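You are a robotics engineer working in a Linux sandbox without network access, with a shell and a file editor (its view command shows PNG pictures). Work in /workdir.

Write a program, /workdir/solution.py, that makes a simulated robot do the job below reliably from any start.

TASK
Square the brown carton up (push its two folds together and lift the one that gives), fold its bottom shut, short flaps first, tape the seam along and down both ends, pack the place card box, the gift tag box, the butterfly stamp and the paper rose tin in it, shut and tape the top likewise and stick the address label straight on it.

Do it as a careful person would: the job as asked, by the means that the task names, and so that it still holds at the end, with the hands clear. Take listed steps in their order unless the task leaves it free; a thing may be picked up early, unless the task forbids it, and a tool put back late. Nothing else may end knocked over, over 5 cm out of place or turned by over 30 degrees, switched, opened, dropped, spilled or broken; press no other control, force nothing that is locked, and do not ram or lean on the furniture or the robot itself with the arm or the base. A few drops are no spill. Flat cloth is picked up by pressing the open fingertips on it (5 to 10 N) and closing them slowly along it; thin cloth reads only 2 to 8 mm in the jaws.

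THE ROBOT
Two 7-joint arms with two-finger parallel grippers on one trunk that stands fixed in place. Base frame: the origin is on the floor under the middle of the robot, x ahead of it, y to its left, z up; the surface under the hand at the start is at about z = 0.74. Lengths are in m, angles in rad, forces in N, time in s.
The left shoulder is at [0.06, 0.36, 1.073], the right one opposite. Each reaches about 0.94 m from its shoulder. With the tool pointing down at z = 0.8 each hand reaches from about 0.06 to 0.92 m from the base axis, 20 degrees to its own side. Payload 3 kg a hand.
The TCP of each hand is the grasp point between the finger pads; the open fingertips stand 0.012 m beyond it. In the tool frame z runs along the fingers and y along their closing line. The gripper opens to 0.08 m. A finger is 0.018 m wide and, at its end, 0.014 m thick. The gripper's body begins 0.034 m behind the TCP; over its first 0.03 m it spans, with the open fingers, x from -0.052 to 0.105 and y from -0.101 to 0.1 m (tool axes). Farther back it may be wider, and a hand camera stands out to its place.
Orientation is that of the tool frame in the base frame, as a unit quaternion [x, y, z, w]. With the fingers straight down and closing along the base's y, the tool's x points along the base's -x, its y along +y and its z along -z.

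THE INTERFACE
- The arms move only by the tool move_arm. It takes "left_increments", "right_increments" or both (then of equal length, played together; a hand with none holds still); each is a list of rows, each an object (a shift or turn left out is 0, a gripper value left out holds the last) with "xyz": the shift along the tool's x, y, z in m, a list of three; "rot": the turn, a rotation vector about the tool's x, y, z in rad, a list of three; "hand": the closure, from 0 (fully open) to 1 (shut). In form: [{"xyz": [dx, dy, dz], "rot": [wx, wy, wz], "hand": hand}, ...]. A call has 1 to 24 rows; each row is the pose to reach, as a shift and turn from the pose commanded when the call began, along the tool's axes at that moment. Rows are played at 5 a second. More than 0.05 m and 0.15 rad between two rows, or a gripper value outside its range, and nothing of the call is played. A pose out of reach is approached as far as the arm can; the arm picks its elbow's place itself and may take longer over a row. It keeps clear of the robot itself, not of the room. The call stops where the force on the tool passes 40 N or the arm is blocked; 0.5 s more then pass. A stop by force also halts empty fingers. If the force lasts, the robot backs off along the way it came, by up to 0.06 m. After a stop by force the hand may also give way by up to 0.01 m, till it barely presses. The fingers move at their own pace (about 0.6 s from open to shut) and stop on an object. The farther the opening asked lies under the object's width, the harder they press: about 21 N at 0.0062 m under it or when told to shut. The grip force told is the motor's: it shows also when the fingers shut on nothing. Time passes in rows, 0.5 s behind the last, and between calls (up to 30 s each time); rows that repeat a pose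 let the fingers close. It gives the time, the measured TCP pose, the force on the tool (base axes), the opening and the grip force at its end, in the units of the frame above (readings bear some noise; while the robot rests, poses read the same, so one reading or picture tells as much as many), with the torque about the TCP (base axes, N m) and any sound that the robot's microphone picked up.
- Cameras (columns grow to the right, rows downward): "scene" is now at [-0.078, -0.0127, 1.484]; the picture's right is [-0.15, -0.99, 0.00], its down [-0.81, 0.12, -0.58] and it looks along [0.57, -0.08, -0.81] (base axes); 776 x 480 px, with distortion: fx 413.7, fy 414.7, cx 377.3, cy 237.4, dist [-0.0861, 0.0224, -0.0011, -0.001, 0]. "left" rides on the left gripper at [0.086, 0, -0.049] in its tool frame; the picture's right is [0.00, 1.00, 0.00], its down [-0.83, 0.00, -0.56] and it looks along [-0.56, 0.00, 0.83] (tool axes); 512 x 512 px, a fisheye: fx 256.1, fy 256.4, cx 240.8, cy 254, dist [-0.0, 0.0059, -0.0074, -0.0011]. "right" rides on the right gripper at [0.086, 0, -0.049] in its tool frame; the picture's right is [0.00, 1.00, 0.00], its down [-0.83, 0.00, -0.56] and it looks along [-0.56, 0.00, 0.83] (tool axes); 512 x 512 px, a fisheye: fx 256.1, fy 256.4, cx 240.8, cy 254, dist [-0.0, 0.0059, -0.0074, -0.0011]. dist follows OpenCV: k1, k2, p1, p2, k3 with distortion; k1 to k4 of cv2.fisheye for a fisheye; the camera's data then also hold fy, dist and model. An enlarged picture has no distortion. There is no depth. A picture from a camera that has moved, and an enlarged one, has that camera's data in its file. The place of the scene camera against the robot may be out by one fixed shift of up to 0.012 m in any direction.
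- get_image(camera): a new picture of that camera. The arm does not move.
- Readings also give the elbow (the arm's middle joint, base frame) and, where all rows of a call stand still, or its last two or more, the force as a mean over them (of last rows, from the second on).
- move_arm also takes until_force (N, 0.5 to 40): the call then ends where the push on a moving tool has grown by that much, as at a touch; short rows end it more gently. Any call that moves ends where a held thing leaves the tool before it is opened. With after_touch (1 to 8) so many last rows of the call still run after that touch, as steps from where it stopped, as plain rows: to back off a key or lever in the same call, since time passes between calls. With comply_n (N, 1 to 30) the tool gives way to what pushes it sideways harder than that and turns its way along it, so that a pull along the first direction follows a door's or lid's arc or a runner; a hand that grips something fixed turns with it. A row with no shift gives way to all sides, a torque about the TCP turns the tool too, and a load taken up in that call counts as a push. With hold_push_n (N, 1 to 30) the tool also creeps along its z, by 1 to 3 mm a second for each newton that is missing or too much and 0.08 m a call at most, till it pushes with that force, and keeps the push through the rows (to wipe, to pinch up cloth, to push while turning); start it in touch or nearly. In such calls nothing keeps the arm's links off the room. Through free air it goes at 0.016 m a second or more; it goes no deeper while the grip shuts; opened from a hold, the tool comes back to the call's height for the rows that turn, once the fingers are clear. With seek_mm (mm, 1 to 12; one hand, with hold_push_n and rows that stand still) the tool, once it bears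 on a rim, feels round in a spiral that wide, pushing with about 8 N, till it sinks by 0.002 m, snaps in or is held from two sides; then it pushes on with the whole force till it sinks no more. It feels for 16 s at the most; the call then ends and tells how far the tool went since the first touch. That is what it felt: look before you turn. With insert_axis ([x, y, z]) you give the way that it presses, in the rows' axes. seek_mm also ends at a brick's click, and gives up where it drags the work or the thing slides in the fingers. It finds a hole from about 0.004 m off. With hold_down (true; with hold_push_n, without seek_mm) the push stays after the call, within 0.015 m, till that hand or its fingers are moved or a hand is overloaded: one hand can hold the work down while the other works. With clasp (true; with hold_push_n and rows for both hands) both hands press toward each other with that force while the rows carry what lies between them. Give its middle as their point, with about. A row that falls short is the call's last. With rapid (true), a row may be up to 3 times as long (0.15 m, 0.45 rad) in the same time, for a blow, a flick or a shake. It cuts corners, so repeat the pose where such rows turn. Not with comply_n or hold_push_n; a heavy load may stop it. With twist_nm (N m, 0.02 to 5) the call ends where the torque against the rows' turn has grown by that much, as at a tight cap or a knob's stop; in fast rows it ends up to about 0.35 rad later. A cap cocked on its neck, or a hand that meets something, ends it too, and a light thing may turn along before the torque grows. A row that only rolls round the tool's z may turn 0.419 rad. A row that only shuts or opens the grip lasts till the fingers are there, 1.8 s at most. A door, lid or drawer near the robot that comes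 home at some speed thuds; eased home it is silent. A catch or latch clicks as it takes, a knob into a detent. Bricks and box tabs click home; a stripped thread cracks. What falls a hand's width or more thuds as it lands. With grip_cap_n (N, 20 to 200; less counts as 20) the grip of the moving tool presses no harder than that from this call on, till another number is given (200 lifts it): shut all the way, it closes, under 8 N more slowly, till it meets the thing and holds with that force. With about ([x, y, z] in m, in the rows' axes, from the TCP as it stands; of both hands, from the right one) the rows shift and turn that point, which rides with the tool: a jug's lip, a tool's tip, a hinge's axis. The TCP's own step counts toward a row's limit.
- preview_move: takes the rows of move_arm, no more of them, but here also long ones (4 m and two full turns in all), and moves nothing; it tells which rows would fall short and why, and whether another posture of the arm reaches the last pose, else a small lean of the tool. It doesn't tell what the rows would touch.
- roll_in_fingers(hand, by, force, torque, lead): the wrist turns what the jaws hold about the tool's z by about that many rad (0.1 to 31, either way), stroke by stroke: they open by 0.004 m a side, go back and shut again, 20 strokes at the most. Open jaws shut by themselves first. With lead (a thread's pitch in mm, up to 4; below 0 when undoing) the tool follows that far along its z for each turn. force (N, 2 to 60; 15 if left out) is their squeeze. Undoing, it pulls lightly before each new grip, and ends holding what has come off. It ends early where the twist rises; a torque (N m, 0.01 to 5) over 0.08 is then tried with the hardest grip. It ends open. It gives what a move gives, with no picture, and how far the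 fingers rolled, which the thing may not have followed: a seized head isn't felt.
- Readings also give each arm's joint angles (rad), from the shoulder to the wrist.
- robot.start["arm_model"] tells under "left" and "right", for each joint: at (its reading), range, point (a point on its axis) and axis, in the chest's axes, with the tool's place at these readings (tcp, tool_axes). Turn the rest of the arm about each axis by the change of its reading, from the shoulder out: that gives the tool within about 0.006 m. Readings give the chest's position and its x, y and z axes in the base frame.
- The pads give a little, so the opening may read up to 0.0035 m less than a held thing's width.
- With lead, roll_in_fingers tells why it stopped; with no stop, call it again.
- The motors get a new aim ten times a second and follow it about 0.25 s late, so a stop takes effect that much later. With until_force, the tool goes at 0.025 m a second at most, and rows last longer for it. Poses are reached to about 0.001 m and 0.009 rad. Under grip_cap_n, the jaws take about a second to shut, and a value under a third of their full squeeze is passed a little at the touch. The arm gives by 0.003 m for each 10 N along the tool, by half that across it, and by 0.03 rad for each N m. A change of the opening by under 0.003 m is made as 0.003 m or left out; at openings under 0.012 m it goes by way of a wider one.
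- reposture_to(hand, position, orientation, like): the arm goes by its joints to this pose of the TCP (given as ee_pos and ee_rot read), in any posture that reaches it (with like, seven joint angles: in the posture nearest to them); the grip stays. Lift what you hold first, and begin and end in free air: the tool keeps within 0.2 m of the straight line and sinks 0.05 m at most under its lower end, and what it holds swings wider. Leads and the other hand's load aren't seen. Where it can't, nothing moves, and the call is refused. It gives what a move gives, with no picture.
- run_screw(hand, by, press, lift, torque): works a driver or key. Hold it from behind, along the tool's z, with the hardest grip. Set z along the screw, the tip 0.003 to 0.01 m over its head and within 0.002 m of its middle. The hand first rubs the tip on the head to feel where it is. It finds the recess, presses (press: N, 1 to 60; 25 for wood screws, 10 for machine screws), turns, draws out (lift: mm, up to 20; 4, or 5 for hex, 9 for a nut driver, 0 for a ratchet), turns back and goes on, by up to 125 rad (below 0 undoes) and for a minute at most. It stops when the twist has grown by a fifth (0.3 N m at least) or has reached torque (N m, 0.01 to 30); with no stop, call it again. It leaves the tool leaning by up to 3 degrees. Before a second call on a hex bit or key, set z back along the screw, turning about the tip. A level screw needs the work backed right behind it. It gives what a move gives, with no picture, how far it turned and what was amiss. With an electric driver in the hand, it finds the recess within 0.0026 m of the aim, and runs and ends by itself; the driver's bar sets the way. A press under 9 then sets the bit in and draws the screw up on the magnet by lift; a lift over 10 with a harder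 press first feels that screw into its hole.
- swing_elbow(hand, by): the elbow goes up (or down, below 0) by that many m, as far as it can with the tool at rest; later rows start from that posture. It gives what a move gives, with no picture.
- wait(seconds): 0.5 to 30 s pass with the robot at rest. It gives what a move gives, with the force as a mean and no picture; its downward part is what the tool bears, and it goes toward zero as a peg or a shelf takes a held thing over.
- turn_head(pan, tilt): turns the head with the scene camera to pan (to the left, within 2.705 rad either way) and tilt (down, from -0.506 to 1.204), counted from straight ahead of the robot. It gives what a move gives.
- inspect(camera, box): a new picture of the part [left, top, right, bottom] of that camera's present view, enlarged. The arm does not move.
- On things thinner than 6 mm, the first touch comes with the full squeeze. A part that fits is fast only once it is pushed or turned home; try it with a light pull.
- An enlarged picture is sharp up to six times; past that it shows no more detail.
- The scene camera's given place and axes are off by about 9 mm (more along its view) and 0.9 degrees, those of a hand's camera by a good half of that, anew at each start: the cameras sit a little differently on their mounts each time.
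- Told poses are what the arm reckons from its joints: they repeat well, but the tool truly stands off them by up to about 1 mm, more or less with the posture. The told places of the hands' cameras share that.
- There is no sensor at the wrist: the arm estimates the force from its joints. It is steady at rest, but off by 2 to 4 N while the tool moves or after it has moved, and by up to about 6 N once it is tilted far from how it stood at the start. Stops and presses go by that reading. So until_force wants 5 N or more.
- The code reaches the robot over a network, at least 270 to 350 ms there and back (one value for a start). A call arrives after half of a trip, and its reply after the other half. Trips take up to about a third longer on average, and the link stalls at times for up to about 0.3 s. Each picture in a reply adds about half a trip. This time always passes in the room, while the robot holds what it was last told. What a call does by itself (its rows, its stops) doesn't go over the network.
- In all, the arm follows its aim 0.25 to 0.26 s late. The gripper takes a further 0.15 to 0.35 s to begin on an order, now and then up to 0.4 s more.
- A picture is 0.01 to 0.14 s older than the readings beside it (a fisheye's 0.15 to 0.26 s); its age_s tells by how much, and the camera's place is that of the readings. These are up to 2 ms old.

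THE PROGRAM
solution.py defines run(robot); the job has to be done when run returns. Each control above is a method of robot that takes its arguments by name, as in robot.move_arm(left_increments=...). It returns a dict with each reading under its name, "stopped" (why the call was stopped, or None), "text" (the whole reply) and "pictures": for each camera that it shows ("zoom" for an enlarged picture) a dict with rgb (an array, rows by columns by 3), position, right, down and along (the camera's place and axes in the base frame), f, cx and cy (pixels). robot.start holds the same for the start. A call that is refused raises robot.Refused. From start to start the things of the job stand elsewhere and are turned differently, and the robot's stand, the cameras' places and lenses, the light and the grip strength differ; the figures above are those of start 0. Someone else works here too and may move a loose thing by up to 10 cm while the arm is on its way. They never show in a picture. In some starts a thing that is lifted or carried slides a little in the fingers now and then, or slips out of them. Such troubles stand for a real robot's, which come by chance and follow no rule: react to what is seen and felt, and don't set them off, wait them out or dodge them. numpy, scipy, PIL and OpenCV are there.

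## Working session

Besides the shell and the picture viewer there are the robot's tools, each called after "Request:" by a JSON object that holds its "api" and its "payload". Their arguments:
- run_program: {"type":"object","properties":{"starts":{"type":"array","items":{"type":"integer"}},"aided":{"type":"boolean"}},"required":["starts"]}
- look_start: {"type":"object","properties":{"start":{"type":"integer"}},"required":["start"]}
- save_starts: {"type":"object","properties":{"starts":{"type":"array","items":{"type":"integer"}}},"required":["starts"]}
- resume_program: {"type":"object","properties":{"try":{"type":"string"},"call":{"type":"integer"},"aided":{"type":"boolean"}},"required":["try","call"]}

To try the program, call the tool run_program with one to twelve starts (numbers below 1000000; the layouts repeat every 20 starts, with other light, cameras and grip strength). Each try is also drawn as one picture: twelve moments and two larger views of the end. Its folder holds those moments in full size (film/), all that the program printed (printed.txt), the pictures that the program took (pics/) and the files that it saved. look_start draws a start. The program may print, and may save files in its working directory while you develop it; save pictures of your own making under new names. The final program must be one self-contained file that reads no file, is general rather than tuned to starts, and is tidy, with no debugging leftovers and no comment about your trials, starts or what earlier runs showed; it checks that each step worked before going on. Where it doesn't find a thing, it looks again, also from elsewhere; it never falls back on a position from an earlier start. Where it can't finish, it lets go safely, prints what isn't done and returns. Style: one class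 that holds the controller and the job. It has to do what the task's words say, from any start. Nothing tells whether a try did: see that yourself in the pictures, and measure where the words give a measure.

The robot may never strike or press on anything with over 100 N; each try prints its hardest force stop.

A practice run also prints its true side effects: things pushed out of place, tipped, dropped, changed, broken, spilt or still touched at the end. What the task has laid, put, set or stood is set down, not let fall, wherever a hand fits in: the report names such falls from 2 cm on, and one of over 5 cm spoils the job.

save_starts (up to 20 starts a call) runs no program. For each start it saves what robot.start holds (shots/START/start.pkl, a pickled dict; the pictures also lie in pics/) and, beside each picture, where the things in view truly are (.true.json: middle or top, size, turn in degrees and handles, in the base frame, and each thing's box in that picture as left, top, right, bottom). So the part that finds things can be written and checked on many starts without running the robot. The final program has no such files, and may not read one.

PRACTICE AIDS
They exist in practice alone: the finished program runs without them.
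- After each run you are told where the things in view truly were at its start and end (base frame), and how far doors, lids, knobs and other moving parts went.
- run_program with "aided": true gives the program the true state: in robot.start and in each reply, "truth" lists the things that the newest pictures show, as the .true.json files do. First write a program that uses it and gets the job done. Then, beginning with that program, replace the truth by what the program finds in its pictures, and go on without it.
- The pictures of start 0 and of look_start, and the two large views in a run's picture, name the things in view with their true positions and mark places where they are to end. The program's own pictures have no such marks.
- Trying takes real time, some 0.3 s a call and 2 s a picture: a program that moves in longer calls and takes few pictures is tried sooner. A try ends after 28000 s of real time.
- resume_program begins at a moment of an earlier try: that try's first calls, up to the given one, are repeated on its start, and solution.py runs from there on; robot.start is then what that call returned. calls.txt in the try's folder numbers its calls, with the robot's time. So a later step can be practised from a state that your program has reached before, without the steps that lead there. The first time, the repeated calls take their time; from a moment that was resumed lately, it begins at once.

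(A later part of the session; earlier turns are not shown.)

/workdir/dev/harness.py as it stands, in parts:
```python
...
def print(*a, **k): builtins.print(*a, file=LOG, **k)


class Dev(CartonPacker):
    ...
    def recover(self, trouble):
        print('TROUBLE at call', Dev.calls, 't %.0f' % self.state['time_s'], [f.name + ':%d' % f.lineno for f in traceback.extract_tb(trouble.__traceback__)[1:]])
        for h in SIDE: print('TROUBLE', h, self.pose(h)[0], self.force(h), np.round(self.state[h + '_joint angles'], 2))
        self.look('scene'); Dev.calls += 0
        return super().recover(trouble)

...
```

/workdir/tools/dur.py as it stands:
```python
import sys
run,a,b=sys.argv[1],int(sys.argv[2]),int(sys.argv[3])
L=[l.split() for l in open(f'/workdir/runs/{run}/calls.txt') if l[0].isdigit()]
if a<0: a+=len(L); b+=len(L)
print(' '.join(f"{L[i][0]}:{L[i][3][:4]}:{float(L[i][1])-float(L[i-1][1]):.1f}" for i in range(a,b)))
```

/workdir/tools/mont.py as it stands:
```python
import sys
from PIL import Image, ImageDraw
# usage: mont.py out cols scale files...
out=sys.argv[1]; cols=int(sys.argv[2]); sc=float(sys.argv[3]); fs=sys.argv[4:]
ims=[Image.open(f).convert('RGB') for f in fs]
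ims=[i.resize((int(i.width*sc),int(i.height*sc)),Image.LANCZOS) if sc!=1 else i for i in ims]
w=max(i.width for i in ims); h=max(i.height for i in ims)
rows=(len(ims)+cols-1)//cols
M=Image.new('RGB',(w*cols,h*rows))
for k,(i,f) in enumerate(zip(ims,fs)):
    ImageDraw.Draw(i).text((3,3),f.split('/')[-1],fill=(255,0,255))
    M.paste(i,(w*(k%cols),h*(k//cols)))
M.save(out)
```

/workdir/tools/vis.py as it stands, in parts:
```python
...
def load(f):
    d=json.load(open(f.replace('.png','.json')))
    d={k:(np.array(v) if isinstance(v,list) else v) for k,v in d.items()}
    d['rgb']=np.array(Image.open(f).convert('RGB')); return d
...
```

View /tmp/m.png

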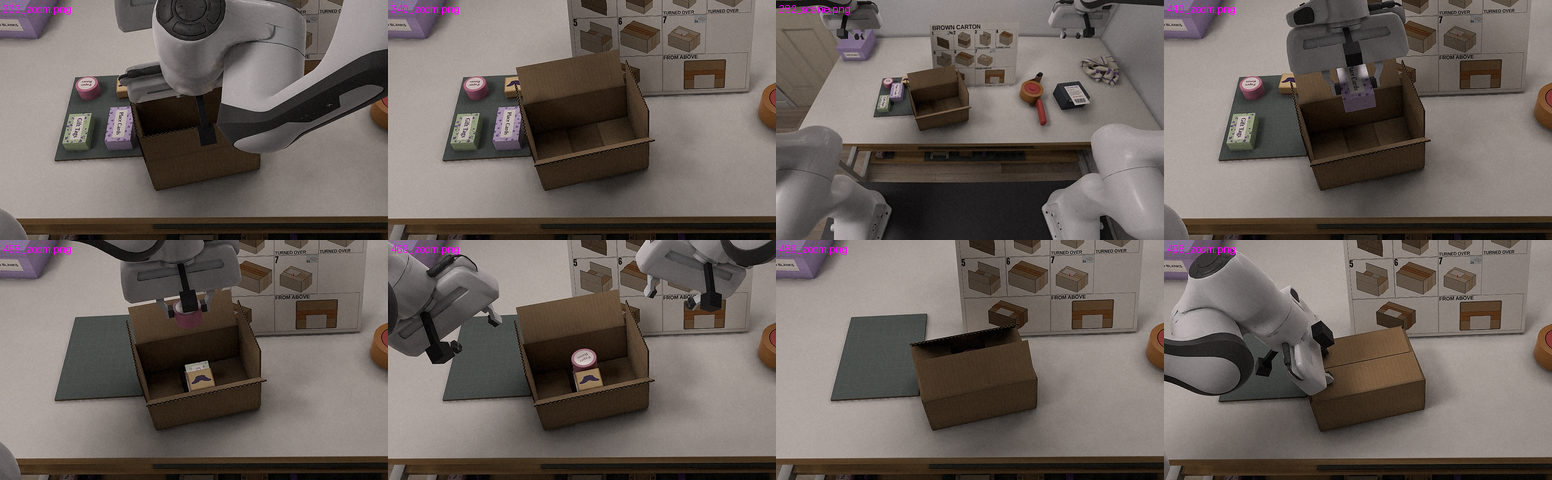

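View /tmp/m2.png

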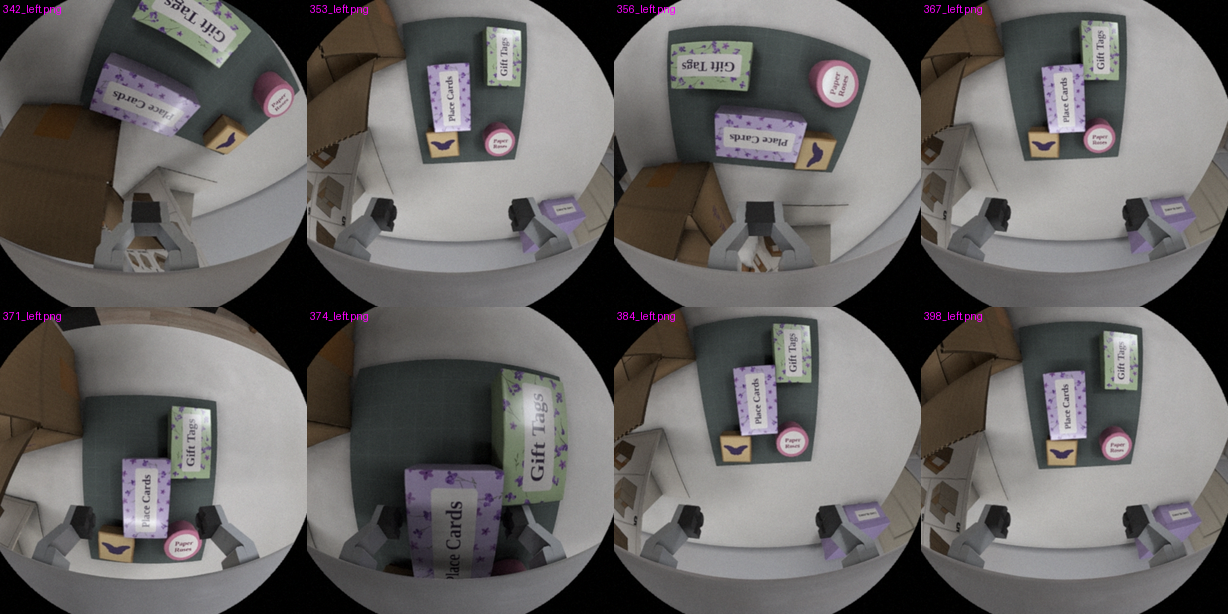

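```bash
cd /workdir; P=runs/135_start315/pics; python3 tools/mont.py /tmp/m.png 4 0.5 $P/271_zoom.png $P/274_zoom.png $P/288_zoom.png $P/293_zoom.png $P/307_zoom.png $P/310_zoom.png $P/323_zoom.png $P/328_zoom.png; python3 tools/dur.py 135_start315 225 292 | fold -w 200; echo; python3 tools/dur.py 135_start310 200 470 | fold -w 200; ls runs/135_start310/pics | grep png | tr '\n' ' '
```

```text
226:move:2.5 227:repo:2.4 228:move:1.1 229:insp:0.3 230:repo:5.2 231:move:4.0 232:insp:0.3 233:move:2.5 234:move:2.0 235:move:1.8 236:move:3.9 237:move:2.2 238:move:1.7 239:move:1.4 240:move:1.2 241:m
ove:3.0 242:repo:3.1 243:repo:3.2 244:move:1.1 245:insp:0.3 246:repo:4.7 247:repo:4.3 248:move:2.0 249:insp:0.3 250:move:3.4 251:move:2.1 252:move:1.7 253:move:3.8 254:move:2.2 255:move:1.6 256:move:1
.5 257:move:1.2 258:move:2.3 259:repo:3.2 260:repo:3.4 261:move:1.0 262:insp:0.3 263:repo:6.1 264:move:3.3 265:insp:0.4 266:move:2.3 267:move:2.2 268:move:1.8 269:move:1.9 270:move:2.4 271:repo:2.7 27
2:repo:5.2 273:move:1.0 274:repo:3.5 275:repo:6.8 276:move:1.8 277:insp:0.4 278:move:2.7 279:repo:2.6 280:repo:5.9 281:move:1.1 282:insp:0.4 283:repo:3.3 284:repo:5.8 285:move:1.6 286:insp:0.3 287:mov
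e:2.3 288:move:5.0 289:move:2.6 290:move:2.6 291:repo:4.9 292:move:1.6

201:move:1.0 202:move:1.1 203:move:1.0 204:move:1.0 205:move:1.0 206:move:4.9 207:move:7.6 208:move:2.3 209:move:1.1 210:move:1.1 211:move:1.0 212:move:1.1 213:move:1.1 214:move:3.6 215:move:2.6 216:r
epo:1.9 217:move:4.1 218:move:5.0 219:move:2.3 220:move:1.4 221:move:2.3 222:move:1.9 223:repo:2.9 224:move:1.1 225:move:2.2 226:repo:3.3 227:move:1.8 228:get_:0.3 229:move:2.6 230:repo:2.9 231:move:1
.8 232:insp:0.3 233:repo:6.1 234:move:4.1 235:insp:0.3 236:move:2.7 237:move:2.1 238:move:1.6 239:move:3.9 240:move:2.3 241:move:1.7 242:move:1.4 243:move:1.2 244:move:2.3 245:repo:2.8 246:repo:3.5 24
7:move:1.0 248:insp:0.3 249:repo:4.3 250:repo:4.9 251:move:1.9 252:insp:0.4 253:move:2.5 254:move:2.1 255:move:1.7 256:move:3.9 257:move:2.2 258:move:1.7 259:move:1.4 260:move:1.3 261:move:2.2 262:rep
o:3.0 263:repo:5.1 264:move:1.0 265:insp:0.4 266:repo:5.0 267:move:3.0 268:insp:0.4 269:move:2.3 270:move:4.9 271:move:3.4 272:move:4.1 273:repo:7.0 274:move:1.6 275:repo:4.0 276:move:1.0 277:insp:0.4
 278:move:4.6 279:get_:0.3 280:move:1.6 281:move:2.4 282:get_:0.4 283:move:2.4 284:move:1.9 285:move:2.1 286:repo:2.8 287:move:1.6 288:insp:0.4 289:move:4.0 290:move:3.7 291:move:1.8 292:move:1.7 293:
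move:2.1 294:move:3.6 295:get_:0.3 296:move:1.6 297:move:2.6 298:get_:0.4 299:move:2.5 300:move:1.8 301:move:2.0 302:move:2.9 303:insp:0.4 304:move:3.4 305:move:3.8 306:move:1.9 307:move:1.7 308:move:
1.8 309:move:4.1 310:get_:0.4 311:move:1.4 312:move:2.3 313:move:1.2 314:move:2.1 315:move:3.1 316:get_:0.4 317:move:1.8 318:move:2.4 319:get_:0.4 320:move:4.4 321:move:1.1 322:move:1.0 323:move:1.1 3
24:move:1.1 325:move:1.3 326:move:1.8 327:move:1.8 328:move:2.7 329:move:2.6 330:repo:2.8 331:move:2.3 332:get_:0.4 333:move:2.2 334:move:2.7 335:get_:0.3 336:move:2.3 337:move:2.0 338:move:2.3 339:re
po:2.8 340:move:2.4 341:insp:0.3 342:move:3.2 343:move:3.9 344:move:1.9 345:move:1.7 346:move:1.8 347:move:3.9 348:get_:0.3 349:move:1.4 350:move:2.4 351:get_:0.4 352:move:2.2 353:move:1.8 354:move:2.
0 355:move:3.3 356:insp:0.3 357:move:3.1 358:move:4.0 359:move:2.0 360:move:1.7 361:move:2.0 362:repo:3.7 363:move:3.3 364:insp:0.3 365:move:2.3 366:move:5.1 367:move:2.3 368:move:3.0 369:move:1.7 370
:move:2.0 371:repo:3.8 372:move:3.2 373:insp:0.3 374:move:7.1 375:move:2.0 376:move:2.4 377:move:2.1 378:move:1.4 379:move:3.6 380:repo:4.9 381:move:1.7 382:insp:0.3 383:move:4.5 384:get_:0.4 385:move
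:2.8 386:move:2.8 387:repo:3.4 388:move:2.1 389:insp:0.3 390:move:2.1 391:move:3.0 392:insp:0.3 393:repo:5.9 394:move:2.4 395:get_:0.4 396:move:1.4 397:move:2.4 398:get_:0.4 399:move:2.5 400:move:2.2 
401:move:4.4 402:move:1.9 403:move:2.1 404:move:2.5 405:repo:3.1 406:repo:6.3 407:move:1.0 408:get_:0.3 409:insp:5.4 410:repo:4.4 411:move:1.9 412:get_:0.3 413:move:5.5 414:move:1.1 415:move:1.0 416:m
ove:4.0 417:move:1.7 418:move:2.8 419:repo:4.6 420:move:1.1 421:get_:0.3 422:insp:5.3 423:repo:3.0 424:move:1.8 425:get_:0.3 426:move:4.7 427:move:1.1 428:move:1.0 429:move:1.2 430:move:3.8 431:move:1
.6 432:move:2.6 433:repo:2.3 434:move:1.1 435:get_:0.4 436:insp:4.9 437:repo:5.3 438:move:2.2 439:get_:0.3 440:move:3.1 441:repo:4.9 442:move:1.0 443:insp:0.3 444:repo:5.2 445:move:2.3 446:get_:0.4 44
7:move:2.9 448:repo:4.8 449:move:1.0 450:insp:0.4 451:repo:5.3 452:move:2.3 453:get_:0.3 454:move:3.0 455:repo:4.7 456:move:1.0 457:insp:0.3 458:repo:5.2 459:move:2.2 460:get_:0.3 461:move:3.2 462:rep
o:4.8 463:move:1.0 464:insp:0.3 465:repo:5.2 466:move:2.3 467:get_:0.4 468:move:2.9 469:repo:4.7 470:move:1.0
000_left.png 000_right.png 000_scene.png 008_scene.png 009_left.png 010_right.png 013_left.png 014_left.png 015_right.png 016_right.png 019_right.png 024_scene.png 025_scene.png 031_zoom.png 044_zoom.png 050_zoom.png 075_zoom.png 079_zoom.png 095_zoom.png 099_zoom.png 110_zoom.png 120_zoom.png 122_right.png 127_zoom.png 130_zoom.png 134_right.png 137_right.png 177_right.png 181_zoom.png 186_zoom.png 200_zoom.png 203_zoom.png 217_zoom.png 219_right.png 224_zoom.png 227_zoom.png 230_right.png 234_right.png 269_right.png 274_zoom.png 277_zoom.png 291_zoom.png 295_zoom.png 309_zoom.png 313_zoom.png 322_zoom.png 325_left.png 328_left.png 334_zoom.png 341_left.png 345_left.png 350_zoom.png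 357_left.png 364_left.png 367_left.png 380_left.png 383_left.png 390_zoom.png 397_left.png 400_left.png 406_zoom.png 414_zoom.png 424_zoom.png 433_zoom.png 435_right.png 440_zoom.png 444_zoom.png 447_right.png 450_right.png 460_scene.png 461_zoom.png 464_right.png 473_scene.png 474_zoom.png 477_right.png 487_scene.png 488_zoom.png 491_right.png 495_zoom.png 498_right.png 502_zoom.png 505_right.png 510_zoom.png 513_right.png 517_zoom.png 520_right.png 524_zoom.png 527_right.png 531_zoom.png 537_scene.png 538_zoom.png 540_right.png 544_zoom.png 547_zoom.png 550_right.png 554_zoom.png 557_right.png 562_zoom.png 565_right.png 569_zoom.png 572_right.png 576_zoom.png 579_right.png 584_zoom.png 587_right.png 591_zoom.png 
```

View /tmp/m.png

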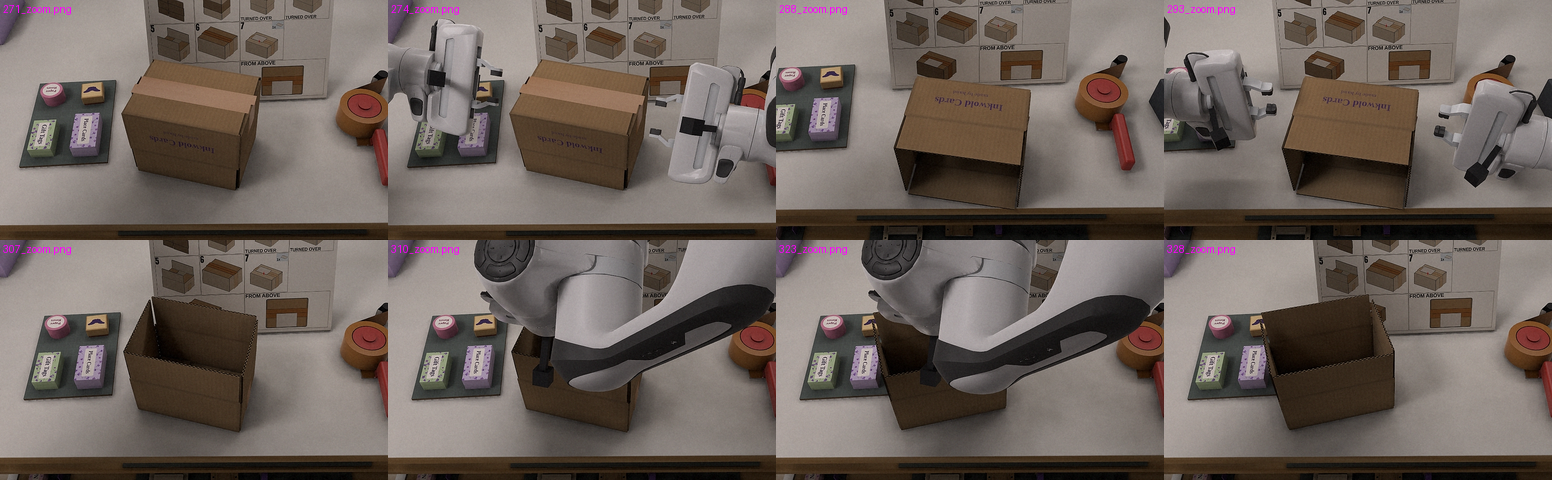

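```bash
cd /workdir; cp -r src dev/src_ctx22; cat > dev/probe.py <<'EOF'
import numpy as np
np.set_printoptions(precision=3, suppress=True, linewidth=200)
def run(robot):
    s = robot.start
    print('stopped', s.get('stopped'))
    for h in ('left', 'right'):
        print(h, *[np.round(s[h + k], 3) for k in ('_ee_pos', '_ee_rot', '_force', '_ft_torque', '_finger_gap', '_joint angles')])
    seen = {}
    for c in ('scene', 'right', 'left'):
        for t in robot.get_image(camera=c).get('truth') or []:
            seen[t['name']] = t
    for n, t in seen.items():
        if 'gun' in n or n in ('brown carton', 'brown carton back wall', 'carton leaflet'):
            print(n, t['centre'], t.get('yaw'), t.get('tilt'), t.get('handles'))
EOF
cp dev/probe.py solution.py
```

```text
(no output)
```

Request:
{"api": "resume_program", "payload": {"try": "135_start312", "call": 292, "aided": true}}

```text
start 312: the program ran to its end; ended at 688 s after 3 calls; force stops 1, the hardest at 40 N; side effects: carton back bottom is still touched; carton front bottom is still touched; oc gun is still touched; picture: runs/136_start312/film.png
truly, at the start (base frame, m): brown carton middle [0.487, 0.25, 0.742], turned -83.0 degrees; place card box middle [0.551, 0.504, 0.762], turned 99.0 degrees; brown carton inside top [0.443, 0.245, 0.818], turned -83.0 degrees; gift tag box middle [0.534, 0.597, 0.76], turned 99.0 degrees; butterfly stamp middle [0.681, 0.524, 0.759], turned 104.0 degrees; paper rose tin middle [0.667, 0.617, 0.762], turned 99.0 degrees; address label middle [0.476, -0.317, 0.815], turned -105.0 degrees; brown carton back bottom flap middle [0.416, 0.091, 0.751], turned to 0.0 degrees (shut 90.0, open 0.0); order board middle [0.605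, 0.56, 0.743], turned 99.0 degrees; brown carton back wall middle [0.505, 0.101, 0.751], turned to 178.0 degrees (shut 90.0, open 0.0); red parcel tape gun middle [0.477, -0.132, 0.769], turned 10.0 degrees; brown carton left wall middle [0.483, 0.285, 0.748], turned to 2.0 degrees (shut 90.0, open 0.0); brown carton left bottom flap middle [0.399, 0.275, 0.748], turned to 0.0 degrees (shut 90.0, open 0.0); brown carton back top flap middle [0.593, 0.111, 0.751], turned to 0.0 degrees (shut 90.0, open 0.0); brown carton left top flap middle [0.568, 0.295, 0.748], turned to 0.0 degrees (shut 90.0, open 0.0); brown carton front bottom flap middle [0.399, 0.24, 0.742], turned to 0.0 degrees (shut 90.0, open 0.0)
truly, at the end (base frame, m): brown carton middle [0.624, 0.22, 0.866], turned 78.0 degrees; place card box middle [0.551, 0.504, 0.762], turned 99.0 degrees; brown carton inside top [0.549, 0.236, 0.911], turned 78.0 degrees; gift tag box middle [0.534, 0.597, 0.76], turned 99.0 degrees; butterfly stamp middle [0.681, 0.524, 0.759], turned 104.0 degrees; paper rose tin middle [0.667, 0.617, 0.762], turned 99.0 degrees; address label middle [0.476, -0.317, 0.815], turned -105.0 degrees; brown carton right bottom flap middle [0.564, 0.312, 0.912], turned to 92.2 degrees (shut 90.0, open 0.0); brown carton back bottom flap middle [0.513, 0.251, 0.917], turned to 90.3 degrees (shut 90.0, open 0.0); brown carton front bottom flap middle [0.587, 0.228, 0.917], turned to 90.3 degrees (shut 90.0, open 0.0); brown carton right wall middle [0.573, 0.349, 0.866], turned to 87.4 degrees (shut 90.0, open 0.0); brown carton back wall middle [0.476, 0.259, 0.866], turned to 92.6 degrees (shut 90.0, open 0.0); brown carton left bottom flap middle [0.536, 0.167, 0.913], turned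 to 90.2 degrees (shut 90.0, open 0.0); brown carton left wall middle [0.526, 0.13, 0.866], turned to 87.5 degrees (shut 90.0, open 0.0); brown carton right top flap middle [0.574, 0.349, 0.781], turned to 0.0 degrees (shut 90.0, open 0.0); red parcel tape gun middle [0.493, 0.048, 0.889], turned 75.0 degrees
truly, parts that move: brown carton back bottom flap turns from 90 (shut) to 0 (open) degrees: 0 at the start, 0 to 90.3 on the way, 90.3 at the end; brown carton back wall turns from 90 (shut) to 0 (open) degrees: 178 at the start, 45.6 to 178 on the way, 92.6 at the end; brown carton left wall turns from 90 (shut) to 0 (open) degrees: 2 at the start, 2 to 134.4 on the way, 87.5 at the end; brown carton left bottom flap turns from 90 (shut) to 0 (open) degrees: 0 at the start, 0 to 166.6 on the way, 90.2 at the end; brown carton back top flap turns from 90 (shut) to 0 (open) degrees: 0 at the start, -0.1 to 1.6 on the way, 0.3 at the end; brown carton left top flap turns from 90 (shut) to 0 (open) degrees: 0 at the start, 0 to 0 on the way, 0 at the end; brown carton front bottom flap turns from 90 (shut) to 0 (open) degrees: 0 at the start, 0 to 90.3 on the way, 90.3 at the end; brown carton front top flap turns from 90 (shut) to 0 (open) degrees: 0 at the start, 0 to 1.4 on the way, 0.9 at the end
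stopped None
left [0.556 0.272 0.933] [ 0.776  0.594 -0.167  0.128] [-0.2  7.4 13. ] [ 0.19 -0.2   0.09] 0.06 [-1.377  1.239  1.541  2.251 -0.935  1.131 -1.124]
right [ 0.468 -0.068  0.98 ] [ 0.714  0.208 -0.281 -0.607] [ -4.5 -17.3   6.6] [-0.15 -0.12 -0.05] 0.033 [-0.981  1.363  1.372  2.129  0.08   1.159 -3.246]
brown carton [0.624, 0.22, 0.866] 78.0 90 None
brown carton back wall [0.476, 0.259, 0.866] None None None
red parcel tape gun [0.493, 0.048, 0.889] 75.0 90 [[0.474, -0.027, 0.944]]
```

```bash
cd /workdir; ls -d runs/13[6-9]*; ls runs/136*/pics | tail -8
```

```text
runs/136_start312
340_scene.json
340_scene.png
341_right.json
341_right.png
342_left.json
342_left.png
```

```bash
cd /workdir; P=runs/136_start312/pics; Q=runs/135_start312/pics; python3 tools/mont.py /tmp/m.png 3 0.8 $P/340_scene.png $P/341_right.png $P/342_left.png $Q/306_zoom.png $Q/309_right.png $Q/312_right.png
```

```text
(no output)
```

View /tmp/m.png

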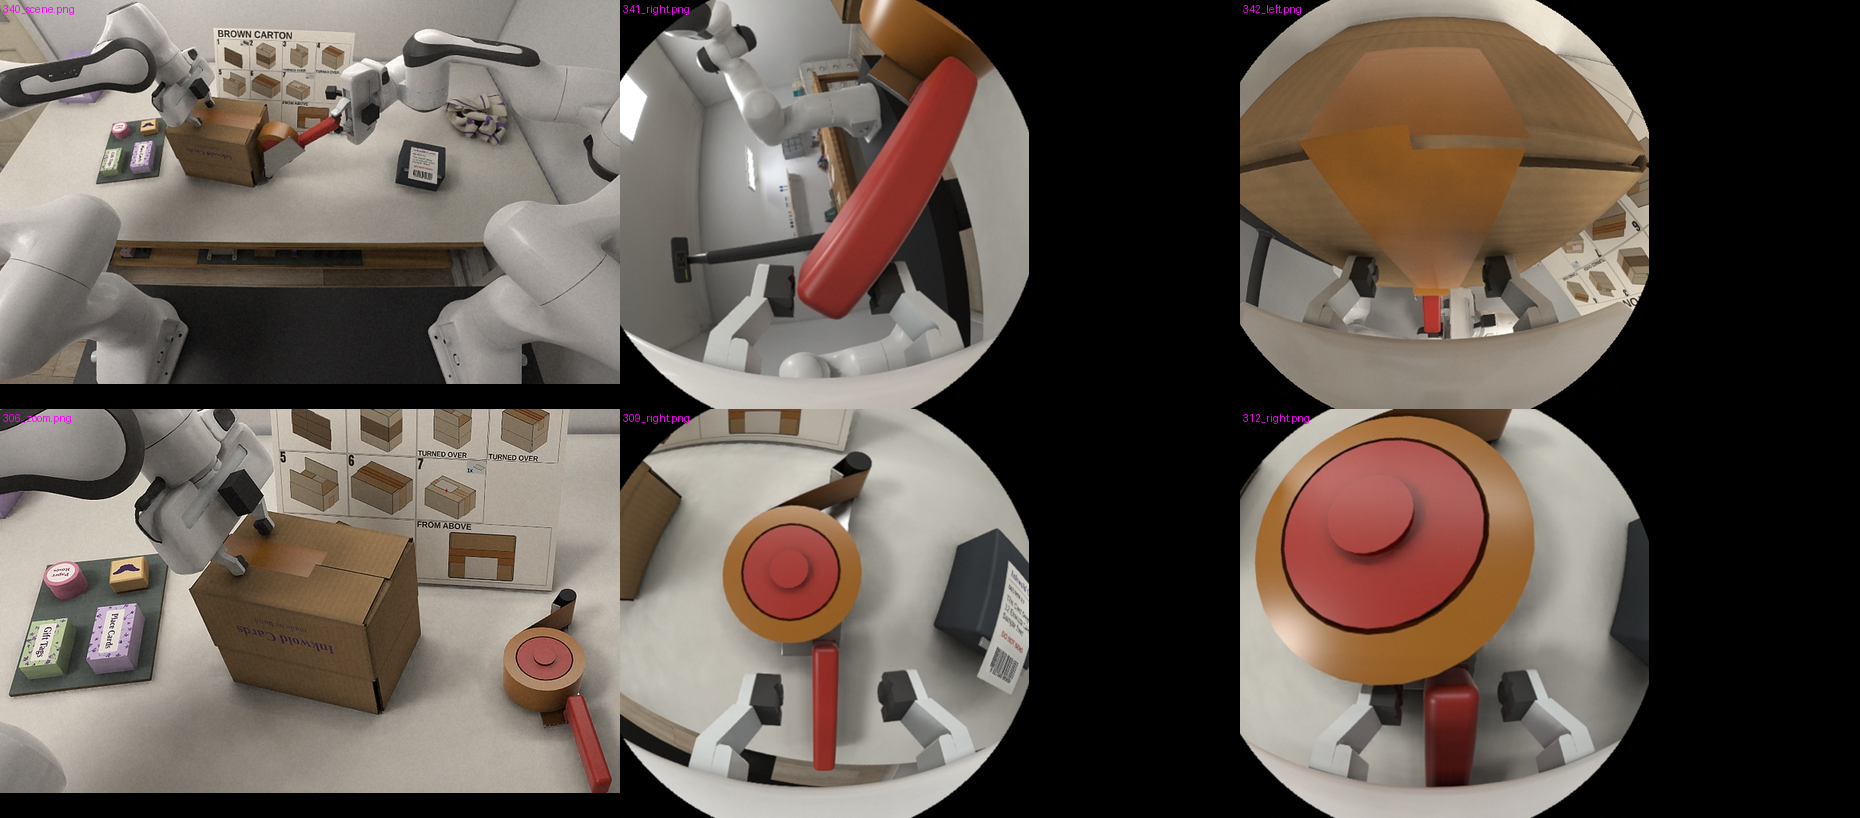

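```bash
cd /workdir; for d in runs/*_start*; do n=${d#runs/}; r=${n%%_*}; [ $((10#$r)) -ge 60 ] || continue; f=$(ls $d/printed.txt $d/log.txt $d/*/log.txt 2>/dev/null); c=$(cat $f 2>/dev/null | grep -c "Trouble.*gun slipped"); [ "$c" -gt 0 ] && echo "$n $c $(cat $f | grep -B3 'Trouble.*gun slipped' | grep 'TROUBLE at' | sed 's/TROUBLE at call//; s/[][:0-9,]//g' | tr -d "'" | head -2| tr '\n' ';') | $(cat $f | grep -E 'Not done|job is done|FAILED|fallen off' | cut -c1-60 | tr '\n' ' ')"; done; ls -d runs/*_start* | wc -l
```

```text
079_start24 1  | FAILED at call 583 RuntimeError('gave up: stick the label on 
079_start30 1  | FAILED at call 146 RuntimeError('gave up: tape the bottom')  
080_start31 1  | 
080_start33 1  | FAILED at call 619 RuntimeError('gave up: stick the label on 
081_start42 1  | FAILED at call 151 RuntimeError('gave up: tape the bottom')  
083_start99 1  | 
091_start100 1  | FAILED at call 435 RuntimeError('gave up: tape the top') [] 
092_start110 1  | 
093_start124 1  | 
096_start160 5  | 
096_start161 5  | 
096_start162 3  | 
096_start163 3  | 
096_start164 1  | 
096_start165 5  | 
096_start166 1  | 
096_start167 1  | 
097_start200 1  | The job is done. 
098_start212 1  | Not done: pack the place card box, pack the gift tag box, pa 
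098_start216 1  | Not done: tape the top, stick the label on. 
098_start217 2  | The job is done. 
099_start219 1  | 
109_start236 1  | 
110_start241 1  | 
110_start249 1  | 
111_start258 1  | 
112_start241 1  | 
112_start245 5  | 
112_start250 5  | 
112_start252 1  | 
112_start256 2  | 
119_start240 1  | FAILED at call 133 AttributeError("Can't get local object 'E 
119_start242 1  | FAILED at call 122 AttributeError("Can't get local object 'E 
119_start243 1  | FAILED at call 111 AttributeError("Can't get local object 'E 
119_start246 1  | FAILED at call 111 AttributeError("Can't get local object 'E 
119_start251 1  | FAILED at call 113 AttributeError("Can't get local object 'E 
119_start255 1  | FAILED at call 121 AttributeError("Can't get local object 'E 
127_start280 1  | Not done: stick the label on. 
127_start281 1  | The job is done. 
127_start282 1  | The job is done. 
127_start288 1  | The job is done. 
135_start310 1  | Not done: tape the top, stick the label on. 
135_start312 1  | Not done: tape the bottom, turn the carton over, spread the  
135_start325 1  | The job is done. 
369sed: -e expression #1, char 35: unterminated 's' command
sed: -e expression #1, char 35: unterminated 's' command
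sed: -e expression #1, char 35: unterminated 's' command
sed: -e expression #1, char 35: unterminated 's' command
sed: -e expression #1, char 35: unterminated 's' command
sed: -e expression #1, char 35: unterminated 's' command
sed: -e expression #1, char 35: unterminated 's' command
sed: -e expression #1, char 35: unterminated 's' command
sed: -e expression #1, char 35: unterminated 's' command
sed: -e expression #1, char 35: unterminated 's' command
sed: -e expression #1, char 35: unterminated 's' command
sed: -e expression #1, char 35: unterminated 's' command
sed: -e expression #1, char 35: unterminated 's' command
sed: -e expression #1, char 35: unterminated 's' command
sed: -e expression #1, char 35: unterminated 's' command
sed: -e expression #1, char 35: unterminated 's' command
sed: -e expression #1, char 35: unterminated 's' command
sed: -e expression #1, char 35: unterminated 's' command
sed: -e expression #1, char 35: unterminated 's' command
sed: -e expression #1, char 35: unterminated 's' command
sed: -e expression #1, char 35: unterminated 's' command
sed: -e expression #1, char 35: unterminated 's' command
sed: -e expression #1, char 35: unterminated 's' command
sed: -e expression #1, char 35: unterminated 's' command
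sed: -e expression #1, char 35: unterminated 's' command
sed: -e expression #1, char 35: unterminated 's' command
sed: -e expression #1, char 35: unterminated 's' command
sed: -e expression #1, char 35: unterminated 's' command
sed: -e expression #1, char 35: unterminated 's' command
sed: -e expression #1, char 35: unterminated 's' command
sed: -e expression #1, char 35: unterminated 's' command
sed: -e expression #1, char 35: unterminated 's' command
sed: -e expression #1, char 35: unterminated 's' command
sed: -e expression #1, char 35: unterminated 's' command
sed: -e expression #1, char 35: unterminated 's' command
sed: -e expression #1, char 35: unterminated 's' command
sed: -e expression #1, char 35: unterminated 's' command
sed: -e expression #1, char 35: unterminated 's' command
sed: -e expression #1, char 35: unterminated 's' command
sed: -e expression #1, char 35: unterminated 's' command
sed: -e expression #1, char 35: unterminated 's' command
sed: -e expression #1, char 35: unterminated 's' command
sed: -e expression #1, char 35: unterminated 's' command
sed: -e expression #1, char 35: unterminated 's' command
```

```bash
cd /workdir; cat tools/lay2.py | head -40; python3 - <<'EOF'
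import pickle
L=pickle.load(open('/workdir/tools/layouts.pkl','rb'))
print(type(L), len(L))
k=list(L)[0] if isinstance(L,dict) else 0
print(L[k].keys() if isinstance(L[k],dict) else type(L[k]))
EOF
cat tools/off.py | head -30
```

```text
"""full layouts (truth where known, else scene vision shifted by the mean error) -> tools/layouts.pkl"""
import sys,pickle; sys.path.insert(0,'/workdir/tools')
from lay import layout
exec(open('/workdir/src/00_head.py').read()+'class J:\n'+open('/workdir/src/20_see.py').read())
np.set_printoptions(precision=3,suppress=True,linewidth=200)
j=J()
def tru(T,n):
    m={'flat carton':'brown carton','gun':'red parcel tape gun','label':'address label','feeder':'address label','board':'order board','leaflet':'carton leaflet'}.get(n,n)
    if m not in T: return None
    t=T[m]; c=np.array(t['centre']); y=t['yaw']
    if n=='gun': c=np.array(t['handles'][0])
    if n in('flat carton','label','feeder','leaflet') or 'box' in n: y+=90
    if n=='leaflet': c=c-heading(y)*0.0965
    return np.r_[c[:2],TABLE+0.006*(n in GOODS),wrap(y)]
if __name__=='__main__':
  A={}
  for s in range(20):
    p=pickle.load(open(f'/workdir/shots/{s}/start.pkl','rb'))['pictures']['scene']; p['white']=j.white_of(p); T=layout(s); R={}
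    R['flat carton']=c=j.fit(p,LOOKS['flat carton'],[0.5,0.1,TABLE,0],[0.25,0.3,0,45],0.02)[0]
    R['gun']=j.fit(p,LOOKS['gun'],[c[0]-0.05,c[1]-0.38,TABLE,0],[0.2,0.2,0,35],0.012)[0]
    R['feeder']=j.fit(p,LOOKS['feeder'],[c[0],c[1]-0.56,TABLE,0],[0.2,0.22,0,45],0.014)[0]
    R['board']=j.fit(p,LOOKS['board'],[c[0]+0.07,c[1]+0.33,TABLE,0],[0.2,0.2,0,90],0.018)[0]
    R['leaflet']=j.fit(p,LOOKS['leaflet'],[c[0]+0.22,c[1]-0.05,TABLE,0],[0.15,0.2,0,25],0.015)[0]
    for n in GOODS: R[n]=j.fit(p,LOOKS[n],[*R['board'][:2],TABLE+0.006,0],[0.2,0.2,0,{'b':45,'pa':0}.get(n[0] if n[0]=='b' else n[:2],90)],0.007)[0]
    R['table edge']=j.fit(p,LOOKS['table edge'],[c[0]-0.17,c[1]-0.07,TABLE,0],[0.15,0,0,15],0.012)[0]
    K=[n for n in R if tru(T,n) is not None and n not in('leaflet','feeder')] or ['feeder']; L={}
    for n in R:
        t=tru(T,n); w=np.array([1/(np.linalg.norm(R[k][:2]-R[n][:2])+0.05)**2 for k in K])
        L[n]=t if t is not None else R[n]+np.r_[w@np.array([(tru(T,k)-R[k])[:2] for k in K])/w.sum(),0,0]
    A[s]=L; print(s,*[n[:2]+' %.3f %.3f %.0f'%(*L[n][:2],L[n][3]) for n in('flat carton','gun','feeder','board','leaflet','table edge')],'' if tru(T,'leaflet') is None else (R['leaflet']-L['leaflet'])[[0,1,3]])
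  pickle.dump(A,open('/workdir/tools/layouts.pkl','wb'))
<class 'dict'> 20
dict_keys(['flat carton', 'gun', 'feeder', 'board', 'leaflet', 'place card box', 'gift tag box', 'butterfly stamp', 'paper rose tin', 'table edge'])
import sys,glob,json,pickle,time
from PIL import Image
exec(''.join(open(f).read() for f in sorted(glob.glob('/workdir/src/*.py'))))
np.set_printoptions(precision=3,suppress=True,linewidth=200)
def packer(run,stage):
    s=CartonPacker.__new__(CartonPacker); s.held={}; s.shapes=[]; s.dir=glob.glob('/workdir/runs/%s*'%run)[0]
    d,_,s.truth=pickle.load(open(s.dir+'/state_%s.pkl'%stage,'rb')); s.__dict__.update(d); return s
def picture(s,name,camera='scene',attitude=None):
    f=glob.glob(s.dir+'/pics/%s*.png'%name)[0]; p=json.load(open(f[:-4]+'.json')); p={k:np.array(v) if isinstance(v,list) else v for k,v in p.items()}
    p['rgb']=np.array(Image.open(f).convert('RGB')); shift,spin=s.mounts[camera]
    if camera!='scene':
        M=np.c_[p['right'],p['down'],p['along']]@np.linalg.inv(np.array([[0,1,0],[-.83,0,-.56],[-.56,0,.83]]).T); shift=M@shift; p['attitude']=Rotation.from_matrix(M)
    p['position']=p['position']+shift; p.update({a:spin.apply(p[a]) for a in AXES}); p['white']=s.whites[camera]; return p
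def draw(s,p,pts,im=None,col=(0,255,0)):
    im=p['rgb'].copy() if im is None else im
    for c,r in s.project(p,pts).T: cv2.circle(im,(int(round(c)),int(round(r))),1,col,-1)
    return im
def save(ims,cols=2,sc=1):
    ims=[cv2.resize(i,None,fx=sc,fy=sc,interpolation=cv2.INTER_AREA) for i in ims]; h=max(i.shape[0] for i in ims); w=max(i.shape[1] for i in ims)
    M=np.zeros((h*-(-len(ims)//cols),w*cols,3),np.uint8)
    for k,i in enumerate(ims): M[k//cols*h:k//cols*h+i.shape[0],k%cols*w:k%cols*w+i.shape[1]]=i
    Image.fromarray(M).save('/tmp/m.png')
def fk(arms,h,q):
    arm=arms[h]; spin,shift,pts=np.eye(3),np.array([0,0,1.073]),[]
    for point,axis,a in zip(arm['point'],arm['axis'],np.array(q)-arm['at']):
        pts.append(shift+spin@point); spin=spin@Rotation.from_rotvec(a*unit(axis)).as_matrix(); shift=pts[-1]-spin@point
    return shift+spin@arm['tcp'],Rotation.from_matrix(spin@np.transpose(arm['tool_axes'])),np.array(pts)
```

```bash
cd /workdir; python3 - <<'EOF'
import pickle,glob,re,numpy as np
np.set_printoptions(precision=3,suppress=True,linewidth=200)
L=pickle.load(open('/workdir/tools/layouts.pkl','rb'))
for s,l in L.items(): print(s, 'edge %.3f'%l['table edge'][0], 'gun',l['gun'][[0,1,3]], 'feeder',l['feeder'][[0,1]], 'leaflet',l['leaflet'][[0,1,3]], 'board', l['board'][[0,1]])
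for d in sorted(glob.glob('runs/*_start*')):
    n=int(d[5:8])
    if n<78 or n in (96,112,119): continue
    for f in glob.glob(d+'/**/log.txt',recursive=True):
        T=open(f).read().split('\n')
        for i,l in enumerate(T):
            if 'gun slipped' in l:
                for m in T[max(0,i-6):i]:
                    if m.startswith('TROUBLE at'): print(d[5:], re.sub(r"[\[\]',]|:\d+",'',m)[11:])
                    if m.startswith('TROUBLE right'): print('    ',m[8:36])
EOF
for r in 097_start200 098_start212 098_start216 098_start217 127_start280 127_start281 127_start282 127_start288 135_start325; do echo $r; grep -v "^$" runs/$r/printed.txt | cut -c1-110; done
```

```text
0 edge 0.228 gun [ 0.311 -0.338  3.   ] feeder [ 0.439 -0.511] leaflet [ 0.618 -0.142  1.   ] board [0.527 0.306]
1 edge 0.280 gun [ 0.382 -0.238  0.   ] feeder [ 0.504 -0.389] leaflet [  0.703   0.024 -13.   ] board [0.5   0.456]
2 edge 0.381 gun [ 0.478 -0.306 -2.   ] feeder [ 0.543 -0.468] leaflet [ 0.735 -0.066 -9.799] board [0.582 0.386]
3 edge 0.425 gun [ 0.564 -0.354  0.   ] feeder [ 0.58 -0.53] leaflet [ 0.81  -0.023  7.992] board [0.723 0.382]
4 edge 0.381 gun [ 0.49 -0.31  5.  ] feeder [ 0.627 -0.475] leaflet [  0.577  -0.181 -10.98 ] board [0.632 0.428]
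5 edge 0.278 gun [ 0.415 -0.207 10.   ] feeder [ 0.433 -0.347] leaflet [0.698 0.147 3.753] board [0.488 0.499]
6 edge 0.428 gun [ 0.529 -0.35  -1.   ] feeder [ 0.587 -0.505] leaflet [ 0.841 -0.016  1.668] board [0.672 0.353]
7 edge 0.327 gun [ 0.436 -0.307  0.   ] feeder [ 0.544 -0.435] leaflet [ 0.733 -0.02   0.   ] board [0.575 0.426]
8 edge 0.374 gun [ 0.479 -0.304  7.535] feeder [ 0.521 -0.468] leaflet [0.808 0.042 0.347] board [0.593 0.42 ]
9 edge 0.331 gun [ 0.438 -0.288  3.248] feeder [ 0.521 -0.459] leaflet [ 0.7    0.121 -9.   ] board [0.536 0.383]
10 edge 0.234 gun [  0.315  -0.102 -11.692] feeder [ 0.406 -0.306] leaflet [0.609 0.154 1.   ] board [0.563 0.547]
11 edge 0.429 gun [ 0.531 -0.321 -7.   ] feeder [ 0.632 -0.492] leaflet [ 0.84   0.004 -2.849] board [0.658 0.368]
12 edge 0.276 gun [ 0.388 -0.165 10.   ] feeder [ 0.476 -0.317] leaflet [ 0.68   0.086 -5.   ] board [0.604 0.558]
13 edge 0.232 gun [ 0.348 -0.218 -6.   ] feeder [ 0.459 -0.399] leaflet [ 0.652  0.017 -8.   ] board [0.433 0.448]
14 edge 0.281 gun [ 0.398 -0.296  7.275] feeder [ 0.499 -0.448] leaflet [ 0.671  0.064 -5.212] board [0.484 0.366]
15 edge 0.329 gun [ 0.466 -0.357 -3.   ] feeder [ 0.538 -0.516] leaflet [ 0.664 -0.05   3.   ] board [0.605 0.348]
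16 edge 0.332 gun [ 0.436 -0.207  0.   ] feeder [ 0.544 -0.335] leaflet [ 0.736  0.085 -0.764] board [0.675 0.491]
17 edge 0.330 gun [ 0.433 -0.328  2.   ] feeder [ 0.572 -0.517] leaflet [ 0.722 -0.019 -0.695] board [0.57  0.333]
18 edge 0.281 gun [ 0.395 -0.35   6.   ] feeder [ 0.501 -0.527] leaflet [ 0.671  0.04  -4.   ] board [0.456 0.318]
19 edge 0.236 gun [ 0.32  -0.246  1.429] feeder [ 0.468 -0.418] leaflet [0.636 0.065 7.297] board [0.495 0.444]
079_start24 call 447 t 1024 <lambda> tape_half stroke take_gun move check_loads
     right [ 0.53  -0.273  0.928]
079_start30 call 111 t 270 <lambda> tape_half stroke take_gun move check_loads
     right [ 0.368 -0.075  1.103]
080_start31 call 112 t 258 <lambda> tape_half stroke take_gun shift move check_loads
     right [ 0.592 -0.327  0.813]
080_start33 call 478 t 1041 <lambda> tape_half stroke roll move check_loads
     right [ 0.373 -0.191  1.015]
081_start42 call 116 t 287 <lambda> tape_half stroke take_gun move check_loads
     right [ 0.505 -0.241  1.   ]
083_start99 call 209 t 498 <lambda> tape_half stroke take_gun move check_loads
     right [ 0.451 -0.254  0.824]
091_start100 call 399 t 870 <lambda> tape_half stroke take_gun move check_loads
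     right [ 0.374 -0.251  1.058]
092_start110 call 109 t 275 <lambda> tape_half stroke take_gun move check_loads
     right [ 0.382 -0.092  0.997]
093_start124 call 109 t 260 <lambda> tape_half stroke take_gun shift move check_loads
     right [ 0.548 -0.303  0.817]
099_start219 call 450 t 1014 <lambda> tape_half stroke take_gun shift move check_loads
     right [ 0.458 -0.243  0.818]
109_start236 call 204 t 459 <lambda> tape_half stroke take_gun move check_loads
     right [ 0.495 -0.146  1.063]
110_start241 call 482 t 1076 <lambda> tape_half put_gun_down carry move check_loads
     right [ 0.456 -0.24   0.898]
110_start249 call 414 t 900 <lambda> tape_half stroke take_gun shift move check_loads
     right [ 0.499 -0.292  0.817]
111_start258 call 491 t 1068 <lambda> tape_half stroke take_gun shift move check_loads
     right [ 0.539 -0.337  0.818]
097_start200
Trouble: the gun slipped out of the right hand.
The job is done.
098_start212
Trouble: the gun slipped out of the right hand.
Trouble: the place card box slipped out of the left hand.
Trouble: stopped in row 11 (left hand): the force on the tool passed its limit at 40 N (the readings are from 
Trouble: stopped in row 7 (left hand): the force on the tool passed its limit at 40 N (the readings are from a
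Not done: pack the place card box, pack the gift tag box, pack the butterfly stamp, pack the paper rose tin, f
098_start216
Trouble: the place card box slipped out of the left hand.
Trouble: the gun slipped out of the right hand.
Trouble: stopped in row 2 (right hand): the force on the tool passed its limit at 40 N (the readings are from 
Trouble: the fallen gun could not be gripped.
Not done: tape the top, stick the label on.
098_start217
Trouble: the gun slipped out of the right hand.
Trouble: the gun slipped out of the right hand.
The job is done.
127_start280
Trouble: the left hand fell short of its pose.
Trouble: the gun slipped out of the right hand.
Trouble: stopped in row 1 (right hand): the force on the tool passed its limit at 40 N (the readings are from 
Trouble: the label is not to be seen.
Trouble: the label is not to be seen.
Not done: stick the label on.
127_start281
Trouble: the gun slipped out of the right hand.
The job is done.
127_start282
Trouble: the gun slipped out of the right hand.
The job is done.
127_start288
Trouble: the gun slipped out of the right hand.
The job is done.
135_start325
Trouble: the gun slipped out of the right hand.
The job is done.
```

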